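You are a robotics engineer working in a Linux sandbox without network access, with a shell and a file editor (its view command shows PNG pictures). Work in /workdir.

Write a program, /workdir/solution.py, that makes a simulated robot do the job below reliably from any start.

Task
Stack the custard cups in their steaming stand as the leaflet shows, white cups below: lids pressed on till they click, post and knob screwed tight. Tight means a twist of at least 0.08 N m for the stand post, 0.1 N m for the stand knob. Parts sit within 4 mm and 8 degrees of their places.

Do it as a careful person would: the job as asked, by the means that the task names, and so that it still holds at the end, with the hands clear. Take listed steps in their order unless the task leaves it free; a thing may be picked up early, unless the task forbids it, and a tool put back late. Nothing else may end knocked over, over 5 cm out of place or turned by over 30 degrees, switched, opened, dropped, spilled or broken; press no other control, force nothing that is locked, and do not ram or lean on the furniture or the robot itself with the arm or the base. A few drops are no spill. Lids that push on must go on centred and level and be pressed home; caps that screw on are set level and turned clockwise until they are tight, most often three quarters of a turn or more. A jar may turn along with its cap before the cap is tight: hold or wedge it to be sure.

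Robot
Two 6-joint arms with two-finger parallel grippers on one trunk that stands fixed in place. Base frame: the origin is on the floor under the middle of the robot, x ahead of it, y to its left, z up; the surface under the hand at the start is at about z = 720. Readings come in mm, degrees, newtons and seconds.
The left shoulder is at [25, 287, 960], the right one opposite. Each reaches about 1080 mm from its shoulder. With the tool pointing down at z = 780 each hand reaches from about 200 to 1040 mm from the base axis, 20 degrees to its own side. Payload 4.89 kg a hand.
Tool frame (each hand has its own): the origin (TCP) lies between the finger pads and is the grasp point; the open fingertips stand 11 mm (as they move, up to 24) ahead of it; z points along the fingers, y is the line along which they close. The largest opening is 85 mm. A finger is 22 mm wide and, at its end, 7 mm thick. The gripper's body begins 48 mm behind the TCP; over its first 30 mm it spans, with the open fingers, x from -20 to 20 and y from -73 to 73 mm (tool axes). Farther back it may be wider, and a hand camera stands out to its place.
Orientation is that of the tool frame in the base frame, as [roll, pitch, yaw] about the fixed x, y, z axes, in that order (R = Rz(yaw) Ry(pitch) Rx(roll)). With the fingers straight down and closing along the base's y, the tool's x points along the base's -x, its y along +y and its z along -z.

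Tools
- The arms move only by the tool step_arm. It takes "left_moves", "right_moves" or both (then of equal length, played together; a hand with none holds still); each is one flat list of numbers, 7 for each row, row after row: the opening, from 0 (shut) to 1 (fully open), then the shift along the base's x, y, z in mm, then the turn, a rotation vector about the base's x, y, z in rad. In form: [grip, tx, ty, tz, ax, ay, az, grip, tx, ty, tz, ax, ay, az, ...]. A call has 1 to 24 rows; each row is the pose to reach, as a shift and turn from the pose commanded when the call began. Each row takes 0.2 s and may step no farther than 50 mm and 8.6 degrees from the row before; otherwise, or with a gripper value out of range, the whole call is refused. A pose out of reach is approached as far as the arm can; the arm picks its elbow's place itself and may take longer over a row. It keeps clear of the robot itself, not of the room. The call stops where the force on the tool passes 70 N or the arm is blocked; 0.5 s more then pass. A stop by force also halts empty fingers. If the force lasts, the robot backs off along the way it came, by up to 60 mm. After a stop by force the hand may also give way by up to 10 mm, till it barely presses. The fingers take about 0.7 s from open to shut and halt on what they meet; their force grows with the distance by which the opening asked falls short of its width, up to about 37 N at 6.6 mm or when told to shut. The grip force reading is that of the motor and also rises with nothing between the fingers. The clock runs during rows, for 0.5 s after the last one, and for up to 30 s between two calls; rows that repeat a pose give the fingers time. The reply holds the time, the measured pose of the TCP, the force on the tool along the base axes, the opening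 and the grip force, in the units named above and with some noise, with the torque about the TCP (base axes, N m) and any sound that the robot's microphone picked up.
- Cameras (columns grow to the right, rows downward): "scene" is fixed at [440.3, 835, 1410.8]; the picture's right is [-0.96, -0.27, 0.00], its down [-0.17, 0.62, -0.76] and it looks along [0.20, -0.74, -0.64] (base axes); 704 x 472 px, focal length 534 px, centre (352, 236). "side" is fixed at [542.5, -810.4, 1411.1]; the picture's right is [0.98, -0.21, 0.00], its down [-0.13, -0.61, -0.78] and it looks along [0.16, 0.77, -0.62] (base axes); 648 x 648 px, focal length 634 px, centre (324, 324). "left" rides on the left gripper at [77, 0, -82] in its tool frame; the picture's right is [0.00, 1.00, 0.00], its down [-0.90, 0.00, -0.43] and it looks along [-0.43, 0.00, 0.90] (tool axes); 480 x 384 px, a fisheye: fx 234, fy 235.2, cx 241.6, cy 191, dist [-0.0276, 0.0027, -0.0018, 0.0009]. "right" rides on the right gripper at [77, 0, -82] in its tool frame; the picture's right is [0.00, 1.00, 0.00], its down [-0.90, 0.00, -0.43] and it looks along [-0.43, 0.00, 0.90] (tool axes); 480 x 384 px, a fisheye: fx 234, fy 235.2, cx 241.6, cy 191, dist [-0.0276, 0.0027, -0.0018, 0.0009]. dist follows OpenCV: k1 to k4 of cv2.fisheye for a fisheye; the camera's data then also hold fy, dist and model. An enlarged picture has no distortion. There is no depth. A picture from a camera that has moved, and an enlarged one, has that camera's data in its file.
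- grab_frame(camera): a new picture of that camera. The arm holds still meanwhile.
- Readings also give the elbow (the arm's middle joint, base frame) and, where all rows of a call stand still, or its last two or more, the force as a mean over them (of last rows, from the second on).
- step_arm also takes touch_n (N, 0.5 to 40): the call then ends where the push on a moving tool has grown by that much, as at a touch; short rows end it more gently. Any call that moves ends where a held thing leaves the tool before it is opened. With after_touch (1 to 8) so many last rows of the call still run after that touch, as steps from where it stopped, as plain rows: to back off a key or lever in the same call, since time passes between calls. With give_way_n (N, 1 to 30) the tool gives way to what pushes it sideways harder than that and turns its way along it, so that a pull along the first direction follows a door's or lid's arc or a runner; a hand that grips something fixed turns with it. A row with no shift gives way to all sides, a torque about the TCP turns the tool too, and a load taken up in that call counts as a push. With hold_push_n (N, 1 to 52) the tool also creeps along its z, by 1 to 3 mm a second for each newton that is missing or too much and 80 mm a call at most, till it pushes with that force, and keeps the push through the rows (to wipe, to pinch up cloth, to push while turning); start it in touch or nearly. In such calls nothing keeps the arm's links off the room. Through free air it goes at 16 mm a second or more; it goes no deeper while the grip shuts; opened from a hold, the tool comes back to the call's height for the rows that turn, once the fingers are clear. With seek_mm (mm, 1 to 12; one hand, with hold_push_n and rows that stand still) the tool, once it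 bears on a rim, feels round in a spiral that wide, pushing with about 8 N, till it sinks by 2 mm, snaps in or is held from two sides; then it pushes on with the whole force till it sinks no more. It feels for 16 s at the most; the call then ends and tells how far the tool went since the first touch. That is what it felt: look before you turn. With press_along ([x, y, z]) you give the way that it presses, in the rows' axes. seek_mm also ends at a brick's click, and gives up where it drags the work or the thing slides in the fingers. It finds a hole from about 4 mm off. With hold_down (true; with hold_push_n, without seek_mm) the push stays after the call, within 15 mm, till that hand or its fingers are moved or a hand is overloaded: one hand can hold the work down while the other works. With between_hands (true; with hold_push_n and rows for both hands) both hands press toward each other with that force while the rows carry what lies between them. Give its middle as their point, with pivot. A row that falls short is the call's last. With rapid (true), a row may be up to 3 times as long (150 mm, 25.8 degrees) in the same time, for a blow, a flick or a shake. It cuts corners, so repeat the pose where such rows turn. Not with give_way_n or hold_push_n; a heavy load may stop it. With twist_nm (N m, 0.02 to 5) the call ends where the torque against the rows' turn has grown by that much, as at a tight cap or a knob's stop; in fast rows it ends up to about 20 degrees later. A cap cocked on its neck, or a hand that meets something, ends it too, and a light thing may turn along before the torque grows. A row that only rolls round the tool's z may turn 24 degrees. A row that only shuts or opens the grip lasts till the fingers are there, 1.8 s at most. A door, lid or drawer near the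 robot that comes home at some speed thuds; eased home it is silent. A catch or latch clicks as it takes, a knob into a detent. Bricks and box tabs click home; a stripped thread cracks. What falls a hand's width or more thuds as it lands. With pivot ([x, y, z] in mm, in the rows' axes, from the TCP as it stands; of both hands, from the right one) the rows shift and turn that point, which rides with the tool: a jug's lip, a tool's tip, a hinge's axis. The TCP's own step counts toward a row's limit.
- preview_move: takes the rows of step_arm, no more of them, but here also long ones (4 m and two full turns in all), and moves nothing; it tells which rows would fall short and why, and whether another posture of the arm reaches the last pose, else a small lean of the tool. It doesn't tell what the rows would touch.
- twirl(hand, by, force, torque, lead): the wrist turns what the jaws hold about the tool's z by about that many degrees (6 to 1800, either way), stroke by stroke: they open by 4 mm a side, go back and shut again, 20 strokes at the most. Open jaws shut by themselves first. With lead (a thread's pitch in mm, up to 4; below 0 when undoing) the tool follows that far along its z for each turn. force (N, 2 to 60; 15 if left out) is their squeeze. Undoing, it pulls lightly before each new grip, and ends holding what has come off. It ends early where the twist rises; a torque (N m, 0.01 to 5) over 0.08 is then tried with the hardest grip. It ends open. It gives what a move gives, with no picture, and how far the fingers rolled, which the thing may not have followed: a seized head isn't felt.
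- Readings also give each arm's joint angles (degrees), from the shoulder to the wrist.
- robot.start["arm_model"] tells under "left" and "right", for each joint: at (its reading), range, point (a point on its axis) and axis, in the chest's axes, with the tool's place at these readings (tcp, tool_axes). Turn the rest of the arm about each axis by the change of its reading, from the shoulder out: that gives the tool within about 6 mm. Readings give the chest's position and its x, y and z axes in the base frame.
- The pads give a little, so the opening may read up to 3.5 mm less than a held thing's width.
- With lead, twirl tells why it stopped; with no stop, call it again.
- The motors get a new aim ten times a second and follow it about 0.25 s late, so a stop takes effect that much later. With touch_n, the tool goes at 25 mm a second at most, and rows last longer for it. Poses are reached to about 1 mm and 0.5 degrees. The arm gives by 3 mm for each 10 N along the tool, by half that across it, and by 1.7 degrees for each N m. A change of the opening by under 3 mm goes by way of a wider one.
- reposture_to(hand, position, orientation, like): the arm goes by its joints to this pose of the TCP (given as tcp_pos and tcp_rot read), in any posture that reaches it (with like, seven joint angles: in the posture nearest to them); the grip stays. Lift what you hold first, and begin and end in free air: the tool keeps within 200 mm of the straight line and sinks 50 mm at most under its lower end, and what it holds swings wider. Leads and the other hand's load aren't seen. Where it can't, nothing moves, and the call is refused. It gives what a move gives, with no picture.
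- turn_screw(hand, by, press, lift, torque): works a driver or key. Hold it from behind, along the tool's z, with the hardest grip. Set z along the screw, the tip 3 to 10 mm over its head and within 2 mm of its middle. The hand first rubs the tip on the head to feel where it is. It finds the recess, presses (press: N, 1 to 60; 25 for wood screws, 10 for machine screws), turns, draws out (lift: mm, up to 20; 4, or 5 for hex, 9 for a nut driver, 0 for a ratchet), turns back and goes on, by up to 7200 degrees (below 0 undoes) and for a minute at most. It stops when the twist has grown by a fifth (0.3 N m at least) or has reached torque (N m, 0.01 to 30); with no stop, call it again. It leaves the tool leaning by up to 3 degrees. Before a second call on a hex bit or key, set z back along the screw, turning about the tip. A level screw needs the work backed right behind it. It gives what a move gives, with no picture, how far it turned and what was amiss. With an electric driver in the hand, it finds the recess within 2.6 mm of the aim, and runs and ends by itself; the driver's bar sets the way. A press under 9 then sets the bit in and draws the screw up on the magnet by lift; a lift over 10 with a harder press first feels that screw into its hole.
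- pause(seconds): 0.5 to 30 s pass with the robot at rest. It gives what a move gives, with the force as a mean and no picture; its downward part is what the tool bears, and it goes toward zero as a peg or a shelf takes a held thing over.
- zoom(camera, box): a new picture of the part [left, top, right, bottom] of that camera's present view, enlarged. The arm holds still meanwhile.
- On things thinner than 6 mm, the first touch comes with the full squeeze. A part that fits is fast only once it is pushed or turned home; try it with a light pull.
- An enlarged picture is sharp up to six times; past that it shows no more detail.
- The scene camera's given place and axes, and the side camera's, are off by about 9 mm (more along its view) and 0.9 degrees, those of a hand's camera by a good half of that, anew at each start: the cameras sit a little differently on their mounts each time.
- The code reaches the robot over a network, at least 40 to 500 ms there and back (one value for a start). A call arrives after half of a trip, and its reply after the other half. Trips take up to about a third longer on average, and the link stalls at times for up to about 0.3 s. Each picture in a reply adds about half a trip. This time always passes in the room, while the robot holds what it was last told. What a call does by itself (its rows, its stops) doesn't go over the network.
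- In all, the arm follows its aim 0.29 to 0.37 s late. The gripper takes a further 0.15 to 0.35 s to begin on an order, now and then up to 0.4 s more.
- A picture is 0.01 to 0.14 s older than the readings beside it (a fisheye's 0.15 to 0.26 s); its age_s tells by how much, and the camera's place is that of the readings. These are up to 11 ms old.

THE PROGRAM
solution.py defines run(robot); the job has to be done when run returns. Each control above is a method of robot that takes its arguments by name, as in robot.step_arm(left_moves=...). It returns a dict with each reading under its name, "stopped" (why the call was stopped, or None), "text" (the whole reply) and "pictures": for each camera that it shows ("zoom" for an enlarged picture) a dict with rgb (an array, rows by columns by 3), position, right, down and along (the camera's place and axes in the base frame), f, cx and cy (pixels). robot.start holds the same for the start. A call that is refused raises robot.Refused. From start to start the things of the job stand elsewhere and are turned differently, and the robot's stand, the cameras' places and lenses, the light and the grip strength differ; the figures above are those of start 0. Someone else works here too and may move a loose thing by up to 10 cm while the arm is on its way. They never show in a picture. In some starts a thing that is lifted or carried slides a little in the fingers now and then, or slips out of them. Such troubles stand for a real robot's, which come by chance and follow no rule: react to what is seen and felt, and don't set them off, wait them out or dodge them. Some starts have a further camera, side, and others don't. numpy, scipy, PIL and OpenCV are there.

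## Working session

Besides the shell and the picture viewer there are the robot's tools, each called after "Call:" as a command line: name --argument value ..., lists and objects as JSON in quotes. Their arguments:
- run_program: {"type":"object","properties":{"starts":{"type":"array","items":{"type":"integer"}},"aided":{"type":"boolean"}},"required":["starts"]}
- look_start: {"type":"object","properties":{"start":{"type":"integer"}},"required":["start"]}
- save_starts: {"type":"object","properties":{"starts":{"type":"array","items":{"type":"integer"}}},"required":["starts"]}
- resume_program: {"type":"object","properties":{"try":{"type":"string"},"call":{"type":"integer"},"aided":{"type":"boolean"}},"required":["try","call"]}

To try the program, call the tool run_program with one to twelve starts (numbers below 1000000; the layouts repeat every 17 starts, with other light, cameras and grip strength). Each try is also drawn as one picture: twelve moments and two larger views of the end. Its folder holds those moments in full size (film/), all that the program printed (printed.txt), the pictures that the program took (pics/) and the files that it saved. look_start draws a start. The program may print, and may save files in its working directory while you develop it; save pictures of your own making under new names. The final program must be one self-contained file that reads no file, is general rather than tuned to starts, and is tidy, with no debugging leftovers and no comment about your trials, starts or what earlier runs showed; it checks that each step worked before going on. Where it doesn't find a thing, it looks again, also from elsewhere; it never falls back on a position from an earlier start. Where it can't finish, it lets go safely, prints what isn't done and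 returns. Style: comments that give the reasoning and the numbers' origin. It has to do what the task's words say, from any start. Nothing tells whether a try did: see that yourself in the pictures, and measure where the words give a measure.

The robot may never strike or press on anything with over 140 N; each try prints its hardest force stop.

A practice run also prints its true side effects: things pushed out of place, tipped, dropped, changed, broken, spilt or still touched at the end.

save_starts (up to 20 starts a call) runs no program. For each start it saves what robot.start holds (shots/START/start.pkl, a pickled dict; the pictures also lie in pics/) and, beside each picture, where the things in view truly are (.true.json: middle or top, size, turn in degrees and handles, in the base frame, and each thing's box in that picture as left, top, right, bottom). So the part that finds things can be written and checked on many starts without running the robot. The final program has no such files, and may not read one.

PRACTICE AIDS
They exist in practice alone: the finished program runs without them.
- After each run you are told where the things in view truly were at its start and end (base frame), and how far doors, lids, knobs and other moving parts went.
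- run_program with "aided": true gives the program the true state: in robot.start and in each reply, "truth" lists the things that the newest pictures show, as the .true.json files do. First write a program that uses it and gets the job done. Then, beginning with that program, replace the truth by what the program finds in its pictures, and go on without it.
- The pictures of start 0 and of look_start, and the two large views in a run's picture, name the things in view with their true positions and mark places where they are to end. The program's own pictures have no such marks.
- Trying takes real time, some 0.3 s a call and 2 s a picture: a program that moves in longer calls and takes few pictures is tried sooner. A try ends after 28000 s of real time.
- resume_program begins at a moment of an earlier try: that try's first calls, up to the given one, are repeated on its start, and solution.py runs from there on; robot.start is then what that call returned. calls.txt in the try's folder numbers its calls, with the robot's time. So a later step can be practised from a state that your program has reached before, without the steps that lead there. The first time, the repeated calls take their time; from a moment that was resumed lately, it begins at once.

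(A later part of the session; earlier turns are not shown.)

```bash
cd /workdir && cat src/e_find.py src/f_plan.py
```

```text
# ------------------------------------------------------------- finding parts

CELL = 2.0      # mm per cell of the table maps
CELLS = np.stack(np.meshgrid(np.arange(170, 1170, CELL), np.arange(-700, 836, CELL)), -1)
KIT = {"tier": ["", ""], "foot": ["pierced"], "cover": [""], "lid": ["yellow", "teal"] * 3,
       "cup": ["white", "brown"] * 3, "post": [""], "knob": [""]}
# Tilts at which a part may come to rest: on the board's 8 mm edge, on another part, on its
# side or upside down.
TILTS = {"foot": (), "tier": (7,), "cover": (9,), "lid": (14, 35), "cup": (16, 50, 86, 180),
         "post": (90,), "knob": (20, 45, 70, 96, 180)}
# How far a fit may tip a part, which bridges those tilts.
LEANS = {"foot": 1, "tier": 4, "cover": 6, "lid": 14, "cup": 16, "post": 4, "knob": 16}
# Turns to try for the parts that are not quite round: three rings, eight flutes.
TWISTS = {"tier": np.arange(-60, 60, 20), "knob": np.arange(-15, 30, 15)}


def level_map(view, height, parts=()):
    """The picture laid out on a level plane, and where it shows that plane."""
    coarse = np.dstack([CELLS[::4, ::4] + 1.5 * CELL, np.full(CELLS[::4, ::4].shape[:2], height)])
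    pixels = cv2.resize(view.pixels(coarse).astype(np.float32), None, fx=4, fy=4)
    shown = view.shows(coarse.reshape(-1, 3), parts).reshape(coarse.shape[:2])
    return sample(view.blurred(0.7), pixels), shown.repeat(4, 0).repeat(4, 1)


def edge_map(view, height):
    """Edges on a level plane as complex numbers: twice their angle, strength up to 1."""
    image, covered = level_map(view, height)
    across, down = cv2.Sobel(image, -1, 1, 0, scale=1 / 8), cv2.Sobel(image, -1, 0, 1, scale=1 / 8)
    channels = np.ones(3, np.float32)
    doubled = (across ** 2 - down ** 2) @ channels + 2j * ((across * down) @ channels)
    return doubled * (covered / (abs(doubled) + 4))


def ring_kernel(radius):
    reach = int(radius / CELL) + 3
    rows, columns = np.mgrid[-reach:reach + 1, -reach:reach + 1] * CELL
    weights = np.exp(-((np.hypot(rows, columns) - radius) / CELL) ** 2)
    return np.complex64(weights / weights.sum() * np.exp(-2j * np.arctan2(rows, columns)))


def likeness(view, kind):
    """For each cell, how much it looks as if a part of this kind stood there."""
    shape = SHAPES[kind]
    if kind == "knob":      # it may lie any way round, but it is dark and has no colour
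        light, red, yellow = np.moveaxis(level_map(view, BOARD + 18)[0], -1, 0)
        paleness = cv2.blur(np.log(light + np.hypot(red, yellow) + 10), (9, 9))
        around = [np.roll(paleness, step, (0, 1)) for step in np.int32(circle(32 / CELL, 8)[:, :2])]
        return np.sort(around, axis=0)[2] - paleness
    if kind == "post":      # its two sides run straight away from the camera
        across = unit(CELLS - view.eye[:2])[..., ::-1] * (-1, 1)
        heights = np.linspace(10, shape.height - 20, 6)
        edges = sum(edge_map(view, BOARD + z) for z in heights) / len(heights)
        sides = np.float32((edges * (across @ (1, -1j)) ** 2).real)
        return np.minimum(*(sample(sides, (CELLS + side * across - CELLS[0, 0]) / CELL)
                            for side in (-shape.radius, shape.radius)))
    rims = [rim for rim in shape.backs or shape.rims if rim[:2] == (0, 0)]
    return sum(fftconvolve(edge_map(view, BOARD + z), ring_kernel(radius), "same").real
               for _, _, z, radius, *_ in rims) / len(rims)


def peaks(score):
    """The spots at which a map peaks, the highest first."""
    tops = (score == maximum_filter(score, 21)) & (score > 0.02)
    return CELLS[tops][np.argsort(-score[tops])]


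def likely_spots(views, kind):
    """Spots on the table that look like this kind of part."""
    total, covers = 0, 0.5
    for view in views:
        covered = level_map(view, BOARD + SHAPES[kind].height / 2)[1]
        covered = minimum_filter(covered, 15, mode="constant")
        total += maximum_filter(likeness(view, kind), 3) * covered
        covers += covered
    return peaks(cv2.GaussianBlur(total / covers, (0, 0), 1))


def changed_spots(views, earlier, known, near):
    """Spots with edges that neither were there earlier nor belong to a known part.

    Those near the given place count for more.
    """
    total, covers = 0, 0.5
    for view, before in zip(views, earlier):
        covered = minimum_filter(level_map(view, BOARD, known)[1], 9, mode="constant")
        new, old = abs(edge_map(view, BOARD)), abs(edge_map(before, BOARD))
        total += (new - maximum_filter(old, 5)).clip(0) * covered
        covers += covered
    score = cv2.GaussianBlur(total / covers, (0, 0), 14 / CELL)
    return peaks(score / (1 + np.linalg.norm(CELLS - near[:2], axis=2) / 300))


def locate(part, views, reach, others=(), scales=THOROUGH):
    """Fit a part that is within `reach` of where it is thought to be; returns the match."""
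    others = [other for other in others if other is not part]
    lean, twists = LEANS[part.kind], TWISTS.get(part.kind, ())
    spin = 0.55 * (twists[1] - twists[0]) if len(twists) else 0
    spread = np.array([reach, reach, min(reach, 7), lean, lean, spin])

    def fitted(trial, spread, scales):
        frame = pose(trial.middle, trial.pose[:3, :3])
        return fit([trial], views, spread, frame, others, scales)

    if spin:
        trials = [Part(part.kind, part.pose @ pose(rotation=turn(Z, twist))) for twist in twists]
        part.pose = max(trials, key=lambda trial: fitted(trial, spread, FINE)).pose
        spread /= 2
    return fitted(part, spread, scales)


def resting(kind, spot, rotation):
    """A part that is turned this way and rests on the board with its middle over the spot."""
    part = Part(kind, pose(rotation=rotation))
    part.pose = shifted(part.pose, (*(spot[:2] - part.middle[:2]), BOARD - part.bottom))
    return part


def grid(reach):
    """Level shifts out to this reach, close enough that a blurred edge cannot pass between."""
    steps = np.arange(-reach, reach + 1, 2 + reach / 100)
    return np.array([(x, y, 0) for x, y in product(steps, steps) if math.hypot(x, y) <= reach])


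def matches(view, parts, shifts):
    """How well the parts' outline lies along the picture's edges after each of these shifts."""
    points, tangents = map(np.vstack, zip(*(outline(part, view.eye) for part in parts)))
    shown = view.unhidden(points, parts)
    points, tangents = points[shown], tangents[shown]
    along = 2 * np.radians(bearing(view.pixels(points + 0.1 * tangents) - view.pixels(points)))
    edges = sample(view.edges, view.pixels(points + shifts[:, None]), cv2.BORDER_CONSTANT)
    return -np.einsum("spc,pc->s", edges, np.c_[np.cos(along), np.sin(along)]) / len(points)


def seek(part, views, reach, others):
    """Find a part within `reach` of where it is thought to be, however it lies.

    Each way of resting is slid over the last picture, and the most promising ones are
    fitted to all the pictures.  Returns the best as a new part.
    """
    others, view = [other for other in others if other is not part], views[-1]
    shifts = grid(reach)
    for x, y, radius, top in (column for other in others for column in other.columns()):
        over = np.linalg.norm((part.middle + shifts)[:, :2] - (x, y), axis=1) < radius + 5
        shifts[over, 2] = shifts[over, 2].clip(top - BOARD)     # it may have fallen on that
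    shifts = np.vstack([shifts, shifts + Z * (TABLE - BOARD)])

    def placed(rotation):
        trial = resting(part.kind, part.middle, rotation)
        scores = matches(view, [trial], shifts)
        trial.pose, trial.quality = shifted(trial.pose, shifts[scores.argmax()]), scores.max()
        return trial

    def ranked(trials):
        return sorted(trials, key=lambda trial: -trial.quality)

    def refit(trials, reach, scales):
        for trial in trials:
            locate(trial, views, reach, others, scales)
            # A good match of a few points means little, and two parts cannot be in one place.
            shown = len(shown_outline([trial], view, others)[0]) / len(outline(trial, view.eye)[0])
            trial.quality *= min(1, shown / 0.4)
            trial.quality *= all(math.dist(trial.middle, other.middle) > 8 for other in others)
        return ranked(trials)

    tips, twists = [np.eye(3)], turn(Z, TWISTS.get(part.kind, np.zeros(1)))
    for angle in TILTS[part.kind]:      # the long, thin post needs fine steps of heading
        tips += list(turn(circle(1, {90: 72, 180: 1}.get(angle, 12)), np.array(angle)))
    trials = ranked(ranked(map(placed, tip @ twists))[0] for tip in tips)
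    trials = [Part(part.kind, part.pose), *trials[:2 + 2 * len(TILTS[part.kind])]]
    return refit(refit(trials, 7, FINE)[:3], 3, THOROUGH)[0]


def ground_part(part, views, others):
    """Use that a part which is nearly level, on the board or the table, is quite so."""
    others = [other for other in others if other is not part]
    level = min((BOARD, TABLE), key=lambda height: abs(part.pose[2, 3] - height))
    if tilt(part.pose) < 3 and abs(part.pose[2, 3] - level) < 3:
        part.pose = pose((*part.pose[:2, 3], level), turn(Z, bearing(part.pose[:3, 0])))
        fit([part], views, (3, 3, 0, 0, 0, 2 * (part.kind in TWISTS)), None, others, FINE)


def colour_of(part, views):
    """Hue, saturation and value of a lid's top or of the custard in a cup."""
    points = apply(part.pose, circle(10, 12) + (0, 0, min(part.shape.height, 35)))
    return np.median([view.hsv(points) for view in views if view.frames(part)], axis=0)


def finish_of(part, views):
    """What the part's top looks like; a cup is told by its custard."""
    views = [view for view in views if view.frames(part)]
    if not views:
        return "unseen"
    if part.kind == "foot":     # its plate is pierced all over, so lightness jumps round a circle
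        ring = apply(part.pose, circle(60, 300) + (0, 0, 14))
        jumps = [np.median(abs(np.diff(sample(view.lab, view.pixels(ring)[None])[0, :, 0])))
                 for view in views]
        return "pierced" if max(jumps) > 1 else "plain"
    if part.kind not in ("lid", "cup"):
        return ""
    hue, saturation, _ = colour_of(part, views)
    if 140 < hue < 220 and saturation > 0.3:
        return "teal"
    # Saturation: a gleam on chocolate is under 0.17, vanilla 0.2 to 0.55, a yellow lid over
    # 0.55.  Bright light blurs that last bound, so each kind has the benefit of the doubt.
    if 35 < hue < 75 and saturation > 0.17:
        return "yellow" if saturation > (0.47 if part.kind == "lid" else 0.62) else "white"
    return "brown"


def overlap(a, b):
    return apart(pose(a.middle), pose(b.middle)) < a.shape.radius + b.shape.radius - 10


def leaflet_gap(points, foot):
    """Distance to the space kept free for the leaflet, which leans back behind the foot.

    It is 480 wide and 280 high, and starts where the board ends, 95 behind the foot's axis.
    """
    x, y, z = np.moveaxis(points - (*foot[:2], TABLE), -1, 0)
    return np.maximum.reduce([0.88 * (95 + 0.53 * z - x), abs(y) - 270, z - 290])


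def vacant(trial, known):
    """Whether the trial stands clear of known parts and of the leaflet with its drawings."""
    return not any(overlap(trial, part)
                   or part.kind == "foot" and leaflet_gap(trial.middle, part.middle) < 0
                   for part in known)


def find_parts(views, known, kinds):
    """The parts of these kinds that wide pictures show standing, other than the known ones.

    The most telling shapes go first, since each part found rules out a place.
    """
    found = list(known)

    def wanted(trial):
        if not vacant(trial, found):
            return False
        trial.finish = finish_of(trial, views)
        return KIT[trial.kind].count(trial.finish) > sum(part.name == trial.name for part in found)

    def merit(trial):   # from afar a vanilla cup can pass for a pale yellow lid
        return trial.quality + (colour_of(trial, views)[1] / 2 if trial.kind == "lid" else 0)

    for kind in kinds:
        missing = len(KIT[kind]) - sum(part.kind == kind for part in found)
        if not missing:
            continue
        trials = (Part(kind, pose((*spot, BOARD))) for spot in likely_spots(views, kind))
        trials = list(islice(filter(wanted, trials), missing + 3))
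        # From afar the knob's outline tells less than its darkness, so it keeps that order.
        if kind != "knob":
            for trial in trials:
                # Until they are calibrated the hands' cameras disagree, so each fit uses one.
                showing = [view for view in views if view.frames(trial)]
                arm = min(showing, key=lambda view: apart(view.pose, trial.pose)).arm
                locate(trial, [view for view in showing if view.arm is arm], 8, found)
            trials = [trial for trial in trials if trial.quality > MATCH and wanted(trial)]
            trials.sort(key=merit, reverse=True)
        for trial in trials:
            if wanted(trial):
                found.append(trial)
    return found[len(known):]


# ------------------------------------------------------------------ planning

SPINS = np.arange(0, 360, 10)
SLACK = 16      # how much wider than a part the fingers open
ROOM = 3        # least gap between the hand and a part it is not to touch
WRIST = 60      # radius of the wrist's joints


def holds(part, grasp, spins=SPINS):
    """Tool poses in the part's frame that hold it by this grasp, one for each spin."""
    depth = tip_depth(grasp.width)
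    tool = pointing(Z * grasp.height, lean=grasp.lean) @ pose(Z * (grasp.bite - depth))
    corners = np.array([(-11, 0, depth), (11, 0, depth)])
    # A leaning pad's corner must come no lower on the part than the tip of an upright one,
    tool = shifted(tool, Z * max(0, grasp.height - grasp.bite - apply(tool, corners)[:, 2].min()))
    # nor down to the ground if the part lies on its side.
    tools = part.pose @ pose(rotation=turn(Z, spins)) @ tool
    lift = (part.bottom + 1.5 - apply(tools, corners)[..., 2].min(-1)).clip(0)
    return inverse(part.pose) @ shifted(tools, lift[..., None] * Z)


@dataclass
class Plan:
    cost: float
    arm: Arm
    part: Part
    grasp: Grasp
    spin: float

    @property
    def tool(self):
        return self.part.pose @ holds(self.part, self.grasp, self.spin)


class Table:
    """What stands on the table, and where a hand has room among it."""

    def __init__(self, arms):
        self.arms = arms
        self.loose = []     # parts still to be stacked
        self.stack = []     # the foot and what sits on it, in order
        self.level = []     # spots known to lie on the board
        self.behind = None  # where the foot was laid out, in front of the leaflet
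        self.mishaps = []   # tool poses at which something went wrong

    @property
    def parts(self):
        return self.stack + self.loose

    def nearest_arm(self, part):
        return min(self.arms, key=lambda arm: math.dist(arm.base, part.middle))

    def gaps(self, points, without=None):
        """For each set of points, the least distance to a part, the leaflet or the robot."""
        gaps = np.maximum(points[..., 0] - 165, points[..., 2] - 800)   # the robot's own stand
        if self.behind is not None:
            gaps = np.minimum(gaps, leaflet_gap(points, self.behind))
        low, high = points.reshape(-1, 3).min(0) - 80, points.reshape(-1, 3).max(0) + 80
        for part in self.parts:
            for x, y, radius, top in part.columns() if part is not without else ():
                if top > low[2] and math.dist(np.clip((x, y), low[:2], high[:2]), (x, y)) < radius:
                    level = np.hypot(points[..., 0] - x, points[..., 1] - y) - radius
                    gaps = np.minimum(gaps, np.maximum(level, points[..., 2] - top))
        return gaps.min(-1)

    def ground(self, points, part):
        """Height of the ground under points near a part, which may lie off the board."""
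        if part is None or part.bottom > BOARD - 3 or not self.level:
            return BOARD
        spot = part.middle[:2]
        toward = unit(np.clip(spot, np.min(self.level, 0), np.max(self.level, 0)) - spot)
        return np.where((points[..., :2] - spot) @ toward > part.shape.radius - 3, BOARD, TABLE)

    def room(self, arm, poses, opening, part=None):
        """The gap that the hand and wrist have at each pose while they work on `part`."""
        points, wrist = apply(poses, hand_points(opening)), arm.posture(poses)[2]
        ground = self.ground(points, part)
        if part is not None:    # a part that lies lower than expected shows that the ground does
            ground = np.minimum(ground, np.maximum(part.bottom, ground - 1.5))
        gaps = np.minimum(self.gaps(points, part), self.gaps(wrist) - WRIST)
        clear = (points[..., 2] > ground).all(-1) & (wrist[..., 2] > BOARD + WRIST + 20).all(-1)
        return np.where(clear, gaps, -1)

    def costs(self, arm, poses, part, grasp, rise):
        """How awkward it is to hold the part at each pose, and to go up from it by `rise`.

        One point is a millimetre less room than 12, a centimetre less spare reach than 4,
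        60 degrees of roll or 12 of lean.
        """
        spare, roll, _ = arm.posture(poses)
        lean = np.degrees(np.arccos(np.clip(-poses[:, 2, 2], -1, 1)))
        usable = (lean < 100) & arm.reaches(poses) & arm.reaches(shifted(poses, Z * rise))
        result = np.full(len(poses), np.inf)
        if usable.any():
            gaps = self.room(arm, poses[usable], grasp.width + SLACK, part)
            result[usable] = np.where(gaps > ROOM, 12 - gaps.clip(max=12), np.inf)
        for mishap in self.mishaps:     # try a grasp that differs by 25 degrees or more
            near = np.linalg.norm(poses[:, :3, 3] - mishap[:3, 3], axis=1) < 40
            result += 6 * (near & (abs(poses[:, :3, 1] @ mishap[:3, 1]) > 0.9))
        return result + (40 - spare.clip(max=40)) / 10 + abs(roll) / 60 + (lean / 12) ** 1.1

    def plan(self, part, goal, rise, choice=None):
        """The best arm and grasp to take a part straight to its goal, or None."""
        plans = []
        for arm, grasp in product(self.arms, choice or part.shape.grasps):
            tools = holds(part, grasp)
            taking = self.costs(arm, part.pose @ tools, part, grasp, part.shape.height + 15)
            if taking.min() < np.inf:
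                # Round parts may land turned any way, a tier by thirds of a turn.
                ways = len(SPINS) // 3 if part.kind == "tier" else 1
                setting = self.costs(arm, goal @ tools, part, grasp, rise).reshape(-1, ways).min(0)
                total = taking + np.resize(setting, len(SPINS))
                plans.append(Plan(total.min(), arm, part, grasp, SPINS[total.argmin()]))
        return min((plan for plan in plans if plan.cost < np.inf),
                   key=lambda plan: plan.cost, default=None)

    def free_spots(self, part):
        """Clear places on the board, those about equally near both arms first."""
        board = cv2.convexHull(np.float32(self.level))
        spots = np.array([(x, y, BOARD) for x, y in CELLS[::15, ::15].reshape(-1, 2)
                          if cv2.pointPolygonTest(board, (x, y), True) > 30])
        size = np.linalg.norm((apply(part.pose, part.hull()) - part.middle)[:, :2], axis=1).max()
        spots = spots[self.gaps(spots[:, None], part) > size + 20]
        return sorted(spots, key=lambda spot: max(math.dist(spot, arm.base) for arm in self.arms))

    def relay(self, part, goal, rise):
        """A free place from which the part can be taken on, with the plan to bring it there.

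        A fallen part is stood up.  One that is upside down or faces the wrong way for
        that is first laid so that it can be.
        """
        first, spots = part.pose, self.free_spots(part)[:40:3]
        stops = [pose(spot) for spot in spots]
        if tilt(first) > 45:
            stops += [resting(part.kind, spot, lying).pose
                      for spot in spots for lying in turn(circle(1, 8), np.array(90))]
        for stop in stops:
            plan = self.plan(part, stop, 40)
            part.pose = stop
            onward = plan and (self.plan(part, goal, rise) if tilt(stop) < 45 else
                               self.plan(part, pose((*part.middle[:2], BOARD)), 40))
            part.pose = first
            if onward:
                return stop, plan
        raise Setback(f"no arm can bring the {part.name} to its place")

    def landing(self, arm, goal, rise):
        """The spin about the goal's axis with which the hand best sets its load there, or None."""
        spins = SPINS[::len(SPINS) // 3] if arm.load.kind == "tier" else SPINS
        spins = pose(rotation=turn(Z, spins))
        costs = self.costs(arm, goal @ spins @ inverse(arm.hold), arm.load, arm.grasp, rise)
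        return spins[costs.argmin()] if costs.min() < np.inf else None

    def lookout(self, arm, hover, parts):
        """A pose at or near `hover` from which the load hides little of these parts."""
        view, load, options = View(arm.lens, arm), Part(arm.load.kind, hover), []
        for offset in np.vstack([np.zeros(3), *(circle(r, 8) + Z * 30 for r in (70, 140, 200))]):
            view.tool = shifted(hover, offset)
            load.pose = view.tool @ arm.hold
            gap = self.gaps(apply(view.tool, arm.cloud()), arm.load)
            if not options or arm.reaches(view.tool) and gap > 15:
                seen = len(shown_outline(parts, view, [load, *self.stack])[0])
                options.append((seen / (1 + np.linalg.norm(offset) / 120), view.tool))
        return max(options, key=lambda option: option[0])[1]

    def vantage(self, arm, part, size):
        """A pose from which the camera sees this far round the part, beside the open fingers."""
        aimed = pointing(part.middle, bearing(part.middle - arm.base), 10)
        spots = np.array([arm.drawn_in(aimed @ pose((-40, 0, -1.5 * size - more)))
                          for more in range(0, 200, 30)])
        return spots[np.argmax(self.room(arm, spots, WIDEST) > 20)]

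    def route(self, arm, goal):
        """Rows of poses to the goal that keep hand and load clear of everything.

        A load goes at 150 mm/s, so that it doesn't swing, and stays low, so that it would
        not fall far; but 60 mm over the board it passes even a cup that was moved unseen.
        """
        stride, margin, pick = (30, 10, min) if arm.load else (42, 18, max)
        cloud, way = arm.cloud(), np.array([arm.aim, *arm.rows(arm.aim, goal, stride)])

        def gaps(poses):
            wrist = self.gaps(arm.posture(poses)[2]) - WRIST
            return np.minimum(self.gaps(apply(poses, cloud), arm.load), wrist)

        heights = np.full(len(way), pick(way[[0, -1], 2, 3]))
        heights[[0, -1]] = way[[0, -1], 2, 3]
        steps = np.arange(len(way))
        climbs = abs(steps - steps[:, None]) * math.sqrt(LONGEST_ROW ** 2 - stride ** 2)
        for _ in range(40):
            over = np.array([arm.drawn_in(shifted(row, Z * (height - row[2, 3])))
                             for row, height in zip(way, (heights - climbs).max(1))])
            low = (gaps(over) < margin) | (apply(over, cloud)[..., 2].min(1) < BOARD + 60)
            if not low.any():
                rows = np.array([arm.aim, *arm.rows(arm.aim, over[0], stride), *over[1:],
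                                 *arm.rows(over[-1], goal, stride)])
                clear = gaps(rows)      # the ends may lie closer to things than the rest
                if clear.min() > min(clear[0], clear[-1], 2 * ROOM) - 2:
                    return rows[1:]
                break
            # The arm cuts corners, so the rows next to a low one are raised with it.
            heights = np.maximum(heights, maximum_filter1d(low * (over[:, 2, 3] + 10), 3))
        raise Setback(f"the {arm.side} hand has no clear way")
```

```bash
cd /workdir && cat src/g_job.py
```

```text
# ------------------------------------------------------------------- the job

ORDER = ["pierced foot", "post", "tier", *["white cup"] * 3, *["yellow lid"] * 3,
         "tier", *["brown cup"] * 3, *["teal lid"] * 3, "cover", "knob"]
# Twist asked for: the task's 0.08 and 0.1, and more than the sensor's noise on top.
TORQUES = {"post": 0.14, "knob": 0.17}
THREADS = {"post": 3, "knob": 6}    # how far they stand over their places before screwing
PITCH = 1.0     # of the M6 threads
TOUCH = 4       # a touch that stands clear of the force sensor's noise
PATIENCE = 5    # attempts at one step before the job is given up


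def in_place(part, goal, proud):
    """Whether a part sits at its goal or this much higher, as far as one picture tells."""
    shift = part.middle - Part(part.kind, goal).middle
    return (part.quality > 0.8 * MATCH and tilt(part.pose) < 7
            and math.hypot(*shift[:2]) < 5 and -4 < shift[2] < 3.5 + proud)


class Job:
    def __init__(self, robot):
        self.robot = robot
        self.arms = [Arm(robot, side) for side in ("left", "right")]
        self.table = Table(self.arms)
        self.stack = self.table.stack
        self.views = []         # the wide pictures of the table as it was laid out
        self.ready = False      # whether the parts are found and the cameras calibrated
        self.busy = None        # the arm that is over the table; the other is at home
        self.doubted = None     # the part to look for after a setback
        self.fast = set()       # parts that are pressed home or screwed tight

    # ---- moving about

    def park(self, arm):
        arm.go(*self.table.route(arm, pointing(arm.home)), rest=0)

    def travel(self, arm, goal, opening=None, **options):
        if self.busy not in (arm, None):
            self.park(self.busy)
        self.busy = arm
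        if opening is not None:
            arm.grip = opening
        arm.go(*self.table.route(arm, goal), **options)

    def rise(self, arm, height, **options):
        arm.go(arm.drawn_in(shifted(arm.aim, Z * height)), **options)

    # ---- finding things

    def overview(self, arm, spot):
        self.travel(arm, spot, opening=WIDEST)
        return arm.picture((110, 30, 374, 270))     # all that shows above the fingers

    def survey(self):
        """Find the parts from 340 mm above the table, looking again from elsewhere if need be."""
        # The fixed camera is too coarse for the small parts, but shows where to look.
        glimpsed = find_parts([View(self.robot.start["pictures"]["scene"])], [], ("tier", "foot"))
        centre = np.mean([part.middle for part in glimpsed], axis=0) if glimpsed else (800, 0)
        found, self.views = [], []
        for back, offsets in ((140, (-390, -130, 130, 390)), (260, (460, 200, -40, -300, -540)),
                              (30, (-460, -200, 60, 320))):
            for offset in offsets:
                arm = max(self.arms, key=lambda arm: arm.base[1] * offset)
                spot = pointing((centre[0] - back, centre[1] + offset, TABLE + 340), lean=10)
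                self.views.append(self.overview(arm, arm.drawn_in(spot)))
            found += find_parts(self.views[-len(offsets):], found, KIT)
            centre = next((part.middle for part in found if part.kind == "foot"), centre)
            if len(found) == len(ORDER):
                break
        self.stack[:] = [part for part in found if part.kind == "foot"]
        self.table.loose = [part for part in found if part.kind != "foot"]
        if not self.stack:
            raise Setback("the stand's foot was not found")
        if self.table.behind is None:
            self.table.behind = self.stack[0].middle

    def calibrate(self, arm):
        """Look at one lid from six sides and distances to learn where the camera sits."""
        def lookouts(lid):
            facing = bearing(lid.middle - arm.base)
            for distance, yaw, lean, aside in ((200, 0, 0, 110), (110, 0, 25, 0), (110, 65, -15, 0),
                                               (70, 65, 0, 0), (70, -65, 0, 0), (130, -65, 0, -80)):
                spot = pointing(lid.middle, facing + yaw, lean) @ pose((0, aside, -distance))
                if arm.reaches(spot) and self.table.room(arm, spot[None], WIDEST)[0] > 12:
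                    yield spot

        lids = [part for part in self.table.loose if part.kind == "lid"]
        if not lids:
            raise Setback("no lid was found")
        # Most views first, then a level lid in the middle of the arm's range.
        lid = min(lids, key=lambda lid: abs(math.dist(lid.middle, arm.base) - 650)
                  + 10 * tilt(lid.pose) - 500 * len(list(lookouts(lid))))
        views = []
        for spot in lookouts(lid):
            self.travel(arm, spot, opening=WIDEST, rest=2)
            views.append(arm.look([lid], 18))
        if len(views) < 4 or hand_eye(views, lid) > 0.8:
            arm.mount = MOUNT
            raise Setback(f"the {lid.name} did not stay where it was seen")
        arm.calibrated = True

    def chart(self):
        """With both cameras calibrated, place the parts anew and note where the board is."""
        parts = [part for part in self.table.parts if part.kind != "knob"]
        for part in parts:
            views = [view for view in self.views if view.frames(part)]
            locate(part, views, 9, parts)
            ground_part(part, views, parts)
        foot = self.stack[0]
        foot.pose = pose((*foot.pose[:2, 3], BOARD))
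        self.table.level = [part.middle[:2] for part in parts if part.pose[2, 3] > BOARD - 3]

    def top_tier(self):
        """The uppermost tier with the cups and lids on it; together they can turn on the post."""
        tiers = [index for index, part in enumerate(self.stack) if part.kind == "tier"]
        return self.stack[tiers[-1]:tiers[-1] + 7] if tiers else []

    def sight_stand(self, arm, support):
        """Measure where the stand is, and in it the part that takes the next one."""
        views, others, tier = [arm.look(self.stack, 10)], self.table.parts, self.top_tier()
        match = fit(self.stack, views, (8, 8, 0, 0, 0, 4 * bool(tier)), self.stack[0].pose, others)
        if tier:    # it has a little play on the post, as a cup has in its ring
            match = max(match, fit(tier, views, (1, 1, 0, 0, 0, 8), tier[0].pose, others))
        if match < MATCH:
            self.doubted = self.stack[0]
            raise Setback("the stand is not where it was")
        if support.kind == "cup":
            fit([support], views, (2, 2, 0, 0, 0, 0), None, others, FINE)

    def find_stand(self):
        """Find the stand again after someone has moved it, by up to 10 cm."""
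        foot, arm = self.stack[0], self.table.nearest_arm(self.stack[0])
        self.travel(arm, self.table.vantage(arm, foot, 200), opening=WIDEST)
        view, shifts = arm.look(self.stack, 115), grid(115)
        shift = shifts[matches(view, self.stack, shifts).argmax()]
        for part in self.stack:
            part.pose = shifted(part.pose, shift)
        tier = self.top_tier()
        if tier:
            turns = foot.pose @ pose(rotation=turn(Z, SPINS)) @ inverse(foot.pose)
            best = max(turns, key=lambda turned: matches(
                view, [Part(part.kind, turned @ part.pose) for part in tier], grid(4)).max())
            for part in tier:
                part.pose = best @ part.pose
        self.sight_stand(arm, foot)

    def leads(self, part):
        """Places in which a lost part may be, as parts put there; the likeliest first."""
        yield part
        if part.name == ORDER[len(self.stack)] and overlap(part, self.stack[0]):
            yield Part(part.kind, self.next_place()[1])
        earlier = sorted(self.views[:4], key=lambda view: view.arm is not self.busy)
        views = [self.overview(view.arm, view.tool) for view in earlier]
        for spot in changed_spots(views, earlier, self.table.parts, part.middle)[:4]:
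            yield Part(part.kind, pose((*spot, BOARD)))
        for offset in circle(50, 3):
            yield Part(part.kind, shifted((self.top_tier() or self.stack)[0].pose, offset))
        alike = (Part(part.kind, pose((*spot, BOARD))) for spot in likely_spots(views, part.kind))
        yield from islice((lead for lead in alike if vacant(lead, self.table.parts)), 3)

    def hunt(self, part):
        """Find a part that was moved, has fallen or was overlooked, by close looks."""
        best, reach = Part(part.kind, part.pose), 60
        size = reach + max(part.shape.radius, part.shape.height / 2)
        for lead in self.leads(part):
            arm = self.table.nearest_arm(lead)
            self.travel(arm, self.table.vantage(arm, lead, size), opening=WIDEST)
            below = resting(part.kind, lead.middle, np.eye(3))
            views = [arm.look([lead, below], size - part.shape.radius)]
            seen = seek(lead, views, reach, self.table.parts)
            # A cup that has fallen over doesn't show its custard.
            if seen.quality > best.quality and (tilt(seen.pose) > 45
                                                or finish_of(seen, views) == part.finish):
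                best = seen
            if best.quality > SURE:
                break
        if best.quality < MATCH:
            raise Setback(f"the {part.name} was not found")
        best.finish, goal = part.finish, self.next_place()[1]
        if best.name == ORDER[len(self.stack)] and in_place(best, goal, THREADS.get(best.kind, 0)):
            self.settle(best, goal)
            self.stack.append(best)
        else:
            self.table.loose.append(best)

    # ---- taking and setting down

    def close_in(self, plan):
        """Bring the open fingers round the part, looking twice on the way.

        Returns False if it lies so differently that the grasp has to be chosen anew.
        """
        arm, part, planned, others = plan.arm, plan.part, plan.tool, self.table.parts
        self.doubted = part

        def find(views, reach):
            """Place the part by the pictures; tells whether the planned grasp still suits."""
            seen = seek(part, views, reach, others)
            if seen.quality < MATCH:
                raise Setback(f"the {part.name} is not where it was seen")
            part.pose = seen.pose
            ground_part(part, views, others)
            plan.spin = bearing(-planned[:3, 1] @ part.pose[:3, :3]) + 90
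            cost = self.table.costs(arm, plan.tool[None], part, plan.grasp, 30)[0]
            return (cost < np.inf and plan.tool[:3, 2] @ planned[:3, 2] > 0.96
                    and math.dist(plan.tool[:3, 3], planned[:3, 3]) < 10)

        # Come straight down, as far as that is possible between the fingers.
        up = unit(Z - planned[:3, 1] * planned[2, 1])
        clear = apply(part.pose, part.hull())[:, 2].max() - planned[2, 3] + 36
        self.travel(arm, arm.drawn_in(shifted(planned, up * (clear + 50))),
                    opening=plan.grasp.width + SLACK)
        views = [arm.look([part], 18)]
        if not find(views, 20):
            return False
        arm.go(shifted(plan.tool, up * clear))
        views.append(arm.look([part], 8))
        if locate(Part(part.kind, part.pose), views[1:], 3, set(others) - {part}) < MATCH:
            raise Setback(f"the {part.name} is not where it was seen")
        if not find(views, 4):
            return False
        if arm.move(shifted(plan.tool, up * (clear - 10)), plan.tool, touch_n=TOUCH):
            raise Setback(f"the fingers met something on their way round the {part.name}")
        return True

    def grip(self, plan):
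        """Shut the fingers on the part, and check by their opening that they have it."""
        arm, part, grasp = plan.arm, plan.part, plan.grasp
        arm.go(opening=grasp.width - 8, rest=3)
        if not -4 < arm.opening - grasp.width < 2:
            raise Setback(f"the fingers did not close on the {part.name}")
        hold = inverse(arm.pose) @ part.pose
        hold[1, 3] -= (hold @ (0, 0, grasp.height, 1))[1]   # they have centred it
        arm.load, arm.grasp, arm.hold = part, grasp, hold

    def sight_load(self, arm):
        """Measure how the part sits in the fingers, where it may have slid or swung."""
        part, views = arm.load, [arm.look([arm.load], 10)]
        if part.kind in TWISTS:     # the fingers may have rolled it onto one of its flats
            seen = Part(part.kind, part.pose)
            locate(seen, views, 3, scales=FINE)
            twist = bearing(seen.pose[:3, 0] @ part.pose[:3, :3])
            part.pose = part.pose @ pose(rotation=turn(Z, twist))
        axis, across = part.pose[:3, 2], arm.pose[:3, 1]
        frame = pose(part.pose[:3, 3] + axis * arm.grasp.height,
                     np.c_[np.cross(across, axis), unit(across - axis * (across @ axis)), axis])
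        if fit([part], views, (5, 0.7, 5, 1.5, 10, 3 * (part.kind in TWISTS)), frame) < MATCH:
            raise Setback(f"the {part.name} is not in the fingers as it was")
        arm.hold = inverse(arm.pose) @ part.pose

    def over(self, arm, goal, height):
        """The tool pose that has the load this high above the goal."""
        return shifted(goal, Z * height) @ inverse(arm.hold)

    def lower(self, arm, goal):
        """Lower the load until it bears on something; returns how far above the goal it is then."""
        for _ in range(5):      # rubbing along the post may count as a touch too
            before = arm.load.pose[2, 3] - goal[2, 3]
            stopped = arm.move(self.over(arm, goal, -4), touch_n=TOUCH)
            if stopped and "as was asked" not in stopped:
                raise Setback(f"the {arm.side} arm was stopped: {stopped}")
            above = arm.load.pose[2, 3] - goal[2, 3]
            if above < 2 or before - above < 1.5:
                break
        return above

    def press(self, arm, force, **options):
        arm.move(rest=5, hold_push_n=force, press_along=[0, 0, -1], **options)

    def release(self, arm, rise):
        arm.load = None
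        arm.go(opening=arm.grasp.width + SLACK, rest=2)
        self.rise(arm, rise)

    def set_down(self, arm, goals):
        """Put the load on the first of these free places that the hand can get to.

        The touch tells when it is down, however it sits in the fingers.
        """
        for goal in goals:
            spin = self.table.landing(arm, goal, 40)
            if spin is not None:
                self.travel(arm, arm.drawn_in(self.over(arm, goal @ spin, 60)))
                arm.move(self.over(arm, goal @ spin, -12), touch_n=TOUCH)
                return self.release(arm, 50)
        raise Setback(f"the {arm.load.name} cannot be set down as it is held")

    def take(self, candidates, goal, rise):
        """Pick up the handiest of the candidates for this goal, by way of free spots if need be."""
        for _ in range(10):
            plans = [self.table.plan(part, goal, rise) for part in candidates]
            stop, plan = None, min(filter(None, plans), key=lambda plan: plan.cost, default=None)
            if plan is None:
                self.doubted = candidates[0]
                stop, plan = self.table.relay(candidates[0], goal, rise)
            if self.close_in(plan):
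                self.grip(plan)
                plan.arm.go(shifted(plan.arm.aim, Z * 30), stride=15)
                if stop is None:
                    return plan.arm
                self.set_down(plan.arm, [stop])
        raise Setback(f"the {candidates[0].name} could not be picked up")

    # ---- the steps of the leaflet

    def next_place(self):
        """The part that carries the next one, the place for that, and from how high it is guided.

        The heights are those at which the parts sit when they are home.
        """
        kind = ORDER[len(self.stack)].split()[-1]
        foot, post, tier = self.stack[0], self.stack[:2][-1], self.top_tier()
        if kind == "post":
            return foot, foot.pose @ pose(Z * 16.1), 12
        if kind == "cup":
            return tier[0], tier[0].pose @ pose(SEATS[3 - len(tier)] + Z * PLATE), 9
        if kind == "lid":
            return tier[-3], tier[-3].pose @ pose(Z * 34), 8
        if kind == "knob":
            return post, post.pose @ pose(Z * 130), 13
        if tier:    # a tier or the cover rests on the tube of the tier below
            height, facing = tier[0].pose[2, 3] + tier[0].shape.height, bearing(tier[0].pose[:3, 0])
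        else:       # one ring faces the robot; that keeps the others from being behind the post
            aside = bearing(foot.middle - self.table.nearest_arm(foot).base)
            height, facing = post.pose[2, 3], 180 + aside / 3
        goal = pose((*post.pose[:2, 3], height), turn(Z, facing))
        return post, goal, post.pose[2, 3] + post.shape.height - height

    def draw_foot_near(self):
        """Slide the foot toward the nearer arm if that can hardly reach over it upright."""
        foot, arm = self.stack[0], self.table.nearest_arm(self.stack[0])

        def spare(shift):       # with the fingers round the knob
            return arm.posture(pointing((*(foot.middle + shift)[:2], BOARD + 185)))[0]

        # At most 40 mm, so that it stays within the 5 cm that the task allows.
        shifts = np.vstack([circle(radius, 24) for radius in range(5, 41, 5)])
        rim = foot.pose[:3, 3] + circle(foot.shape.radius, 60)
        shifts = shifts[self.table.gaps(rim + shifts[:, None], foot) > 4]
        if spare(0) > 25 or not len(shifts):
            return
        shift = max(shifts, key=lambda shift: min(spare(shift), 35) - np.linalg.norm(shift) / 20)
        for _ in range(3):
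            plan = self.table.plan(foot, shifted(foot.pose, shift), 30)
            if plan and self.close_in(plan):
                self.grip(plan)
                plan.arm.go(shifted(plan.arm.aim, shift), stride=6)
                self.release(plan.arm, 60)
                foot.pose = pose((*foot.pose[:2, 3], BOARD))
                return

    def seat(self, arm, goal, guided):
        """Lower the load onto its place and press it home; tells whether it went."""
        part, arm.clicked = arm.load, False
        arm.go(self.over(arm, goal, guided + 5))
        above = self.lower(arm, goal)
        if part.kind == "lid":
            self.press(arm, 12)     # much more would slide the fingers down its smooth side
            if arm.clicked:
                self.fast.add(part)
            return arm.clicked or part.pose[2, 3] - goal[2, 3] < 3
        if part.kind in THREADS:    # it sinks to where the threads meet
            engaged = goal[2, 3] + THREADS[part.kind] + 3
            self.press(arm, 8)
            if part.pose[2, 3] > engaged:
                self.press(arm, 8, seek_mm=3)
            return part.pose[2, 3] < engaged
        if above > 3 and part.kind != "cup":    # it has caught on the post's end
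            self.press(arm, 8, seek_mm=3)
            goal = pose((*part.pose[:2, 3], goal[2, 3]), goal[:3, :3])
            above = self.lower(arm, goal)
        if above < 3 and part.kind == "tier":   # it may have turned in the fingers on the way
            self.sight_load(arm)
            if abs(bearing(part.pose[:3, 0] @ goal[:3, :3])) > 2.5:
                arm.go(self.over(arm, goal, 2))
                above = self.lower(arm, goal)
        return above < 3

    def settle(self, part, goal):
        """Take a part that was seen in its place as level there; a cup has play in its ring."""
        spot = (part.pose if part.kind == "cup" else goal)[:2, 3]
        twist = bearing(part.pose[:3, 0]) if part.kind in TWISTS else 0
        part.pose = pose((*spot, goal[2, 3]), turn(Z, twist))

    def check(self, arm, part, goal, proud):
        """See that the part, now let go, sits in its place or at most `proud` above it."""
        seen = Part(part.kind, shifted(goal, Z * proud))
        locate(seen, [arm.look([seen], 10)], 5, set(self.stack) - {part})
        if not in_place(seen, goal, proud):
            raise Setback(f"the {part.name} does not sit in its place")
        part.pose = seen.pose
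        self.settle(part, goal)

    def stack_next(self):
        name, foot = ORDER[len(self.stack)], self.stack[0]
        candidates = [part for part in self.table.loose if part.name == name]
        if not candidates:
            finish, _, kind = name.rpartition(" ")
            return self.hunt(Part(kind, foot.pose, finish))
        support, goal, guided = self.next_place()
        rise = guided + 25
        # One that has fallen onto the stand is in the way of the others.
        arm = self.take([part for part in candidates if overlap(part, foot)] or candidates,
                        goal, rise)
        part = arm.load
        for _ in range(3):
            spin = self.table.landing(arm, goal, rise)
            if spin is None:
                raise Setback(f"the {name} cannot be put in its place as it is held")
            hover = arm.drawn_in(self.over(arm, goal @ spin, guided + 35))
            self.travel(arm, self.table.lookout(arm, hover, self.stack))
            self.sight_stand(arm, support)
            if not np.allclose(arm.pose, hover, atol=5):
                self.travel(arm, hover)
            self.sight_load(arm)
            goal = self.next_place()[1]
            if self.seat(arm, goal @ spin, guided):
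                break
            arm.go(shifted(arm.aim, Z * (goal[2, 3] + rise - part.pose[2, 3])), stride=15)
        else:
            raise Setback(f"the {name} would not go into its place")
        self.release(arm, guided + 55)
        self.check(arm, part, goal, THREADS.get(part.kind, 0))
        self.table.loose.remove(part)
        self.stack.append(part)

    def press_lid(self, lid):
        """Press with the shut fingers on a lid that was not heard to click."""
        plan = self.table.plan(lid, lid.pose, 30, grasps(0, lid.shape.height, 0, (0, 10, 20)))
        if plan is None:
            raise Setback(f"no arm can press on the {lid.name}")
        arm, self.doubted = plan.arm, lid
        self.travel(arm, arm.drawn_in(shifted(plan.tool, Z * 30)), opening=0)
        if not arm.move(shifted(plan.tool, Z * 12), shifted(plan.tool, Z * -4), touch_n=TOUCH):
            raise Setback(f"the {lid.name} is not on its cup")
        self.press(arm, 25)     # silence now means that it had clicked already
        self.rise(arm, 60, opening=WIDEST * 0.8)
        self.check(arm, lid, lid.pose, 0)
        self.fast.add(lid)

    def screw(self, part):
        """Turn the post or the knob clockwise until the wrist feels it tight."""
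        arm, grasp, self.doubted = self.table.nearest_arm(part), part.shape.grasps[0], part
        tools = holds(part, grasp)
        hold = shifted(tools[abs(arm.posture(part.pose @ tools)[1]).argmin()],
                       Z * THREADS[part.kind] / 2)
        self.travel(arm, arm.drawn_in(shifted(part.pose @ hold, Z * 75)),
                    opening=grasp.width + SLACK)
        self.sight_stand(arm, part)
        tool = part.pose @ hold
        arm.go(shifted(tool, Z * (part.shape.height - grasp.height + grasp.bite + 8)))
        if arm.move(tool, touch_n=TOUCH):
            raise Setback(f"the fingers met something on their way round the {part.name}")
        for _ in range(5):      # one call makes two or three turns
            stopped = arm.read(self.robot.twirl(hand=arm.side, by=1800, force=20,
                                                torque=TORQUES[part.kind], lead=PITCH))
            if stopped:
                break
        arm.go(opening=grasp.width + SLACK)
        self.rise(arm, 70)
        if "twist" not in str(stopped):
            raise Setback(f"the {part.name} did not come tight")
        self.check(arm, part, part.pose, 0)
        self.fast.add(part)

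    # ---- the whole

    def free_hand(self):
        """After a setback: put down what the hand holds, and get it out from among the parts."""
        arm = self.busy
        if arm is None:
            return
        self.table.mishaps.append(arm.pose)
        if arm.load is None:
            arm.go(opening=arm.opening + 10, rest=2)
            self.rise(arm, 50)
        elif arm.load.kind == "foot":
            self.release(arm, 50)
        else:
            part = arm.load
            self.rise(arm, 30, stride=15)
            self.set_down(arm, (resting(part.kind, spot, rotation).pose for rotation, spot in
                                product((np.eye(3), part.pose[:3, :3]), self.table.free_spots(part))))

    def recover(self):
        """Find out how things stand after a setback."""
        self.free_hand()
        part, self.doubted = self.doubted, None
        if not self.ready or part is None:
            return
        if part.kind == "foot":
            return self.find_stand()
        (self.stack if part in self.stack else self.table.loose).remove(part)
        self.hunt(part)

    def prepare(self):
        for arm in self.arms:
            self.park(arm)
        self.survey()
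        for arm in sorted(self.arms, key=lambda arm: arm is not self.busy):
            if not arm.calibrated:
                self.calibrate(arm)
        self.chart()
        self.draw_foot_near()
        self.ready = True

    def undone(self):
        """The steps that remain, in their order."""
        verbs = {"post": "screw tight", "knob": "screw tight", "lid": "press home"}
        return ([f"{verbs[part.kind]} the {part.name}" for part in self.stack
                 if part.kind in verbs and part not in self.fast]
                + [f"stack the {name}" for name in ORDER[max(len(self.stack), 1):]])

    def proceed(self):
        if not self.ready:
            self.prepare()
        while self.undone():
            top, self.doubted = self.stack[-1], None
            if top.kind in THREADS and top not in self.fast:
                self.screw(top)
            elif top.kind == "lid" and top not in self.fast:
                self.press_lid(top)
            else:
                self.stack_next()

    def work(self):
        troubles, setbacks = (Setback, self.robot.Refused), []
        while self.undone() and setbacks.count(len(self.stack)) < PATIENCE:
            try:
                if setbacks:
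                    self.recover()
                self.proceed()
            except troubles as setback:
                setbacks.append(len(self.stack))
                print(f"Setback with {len(self.stack)} parts stacked: {setback}")
        if self.undone():
            print("Not done:", ", ".join(self.undone()))
            with suppress(*troubles):
                self.free_hand()
        if self.busy:
            with suppress(*troubles):
                self.park(self.busy)


def run(robot):
    Job(robot).work()
```

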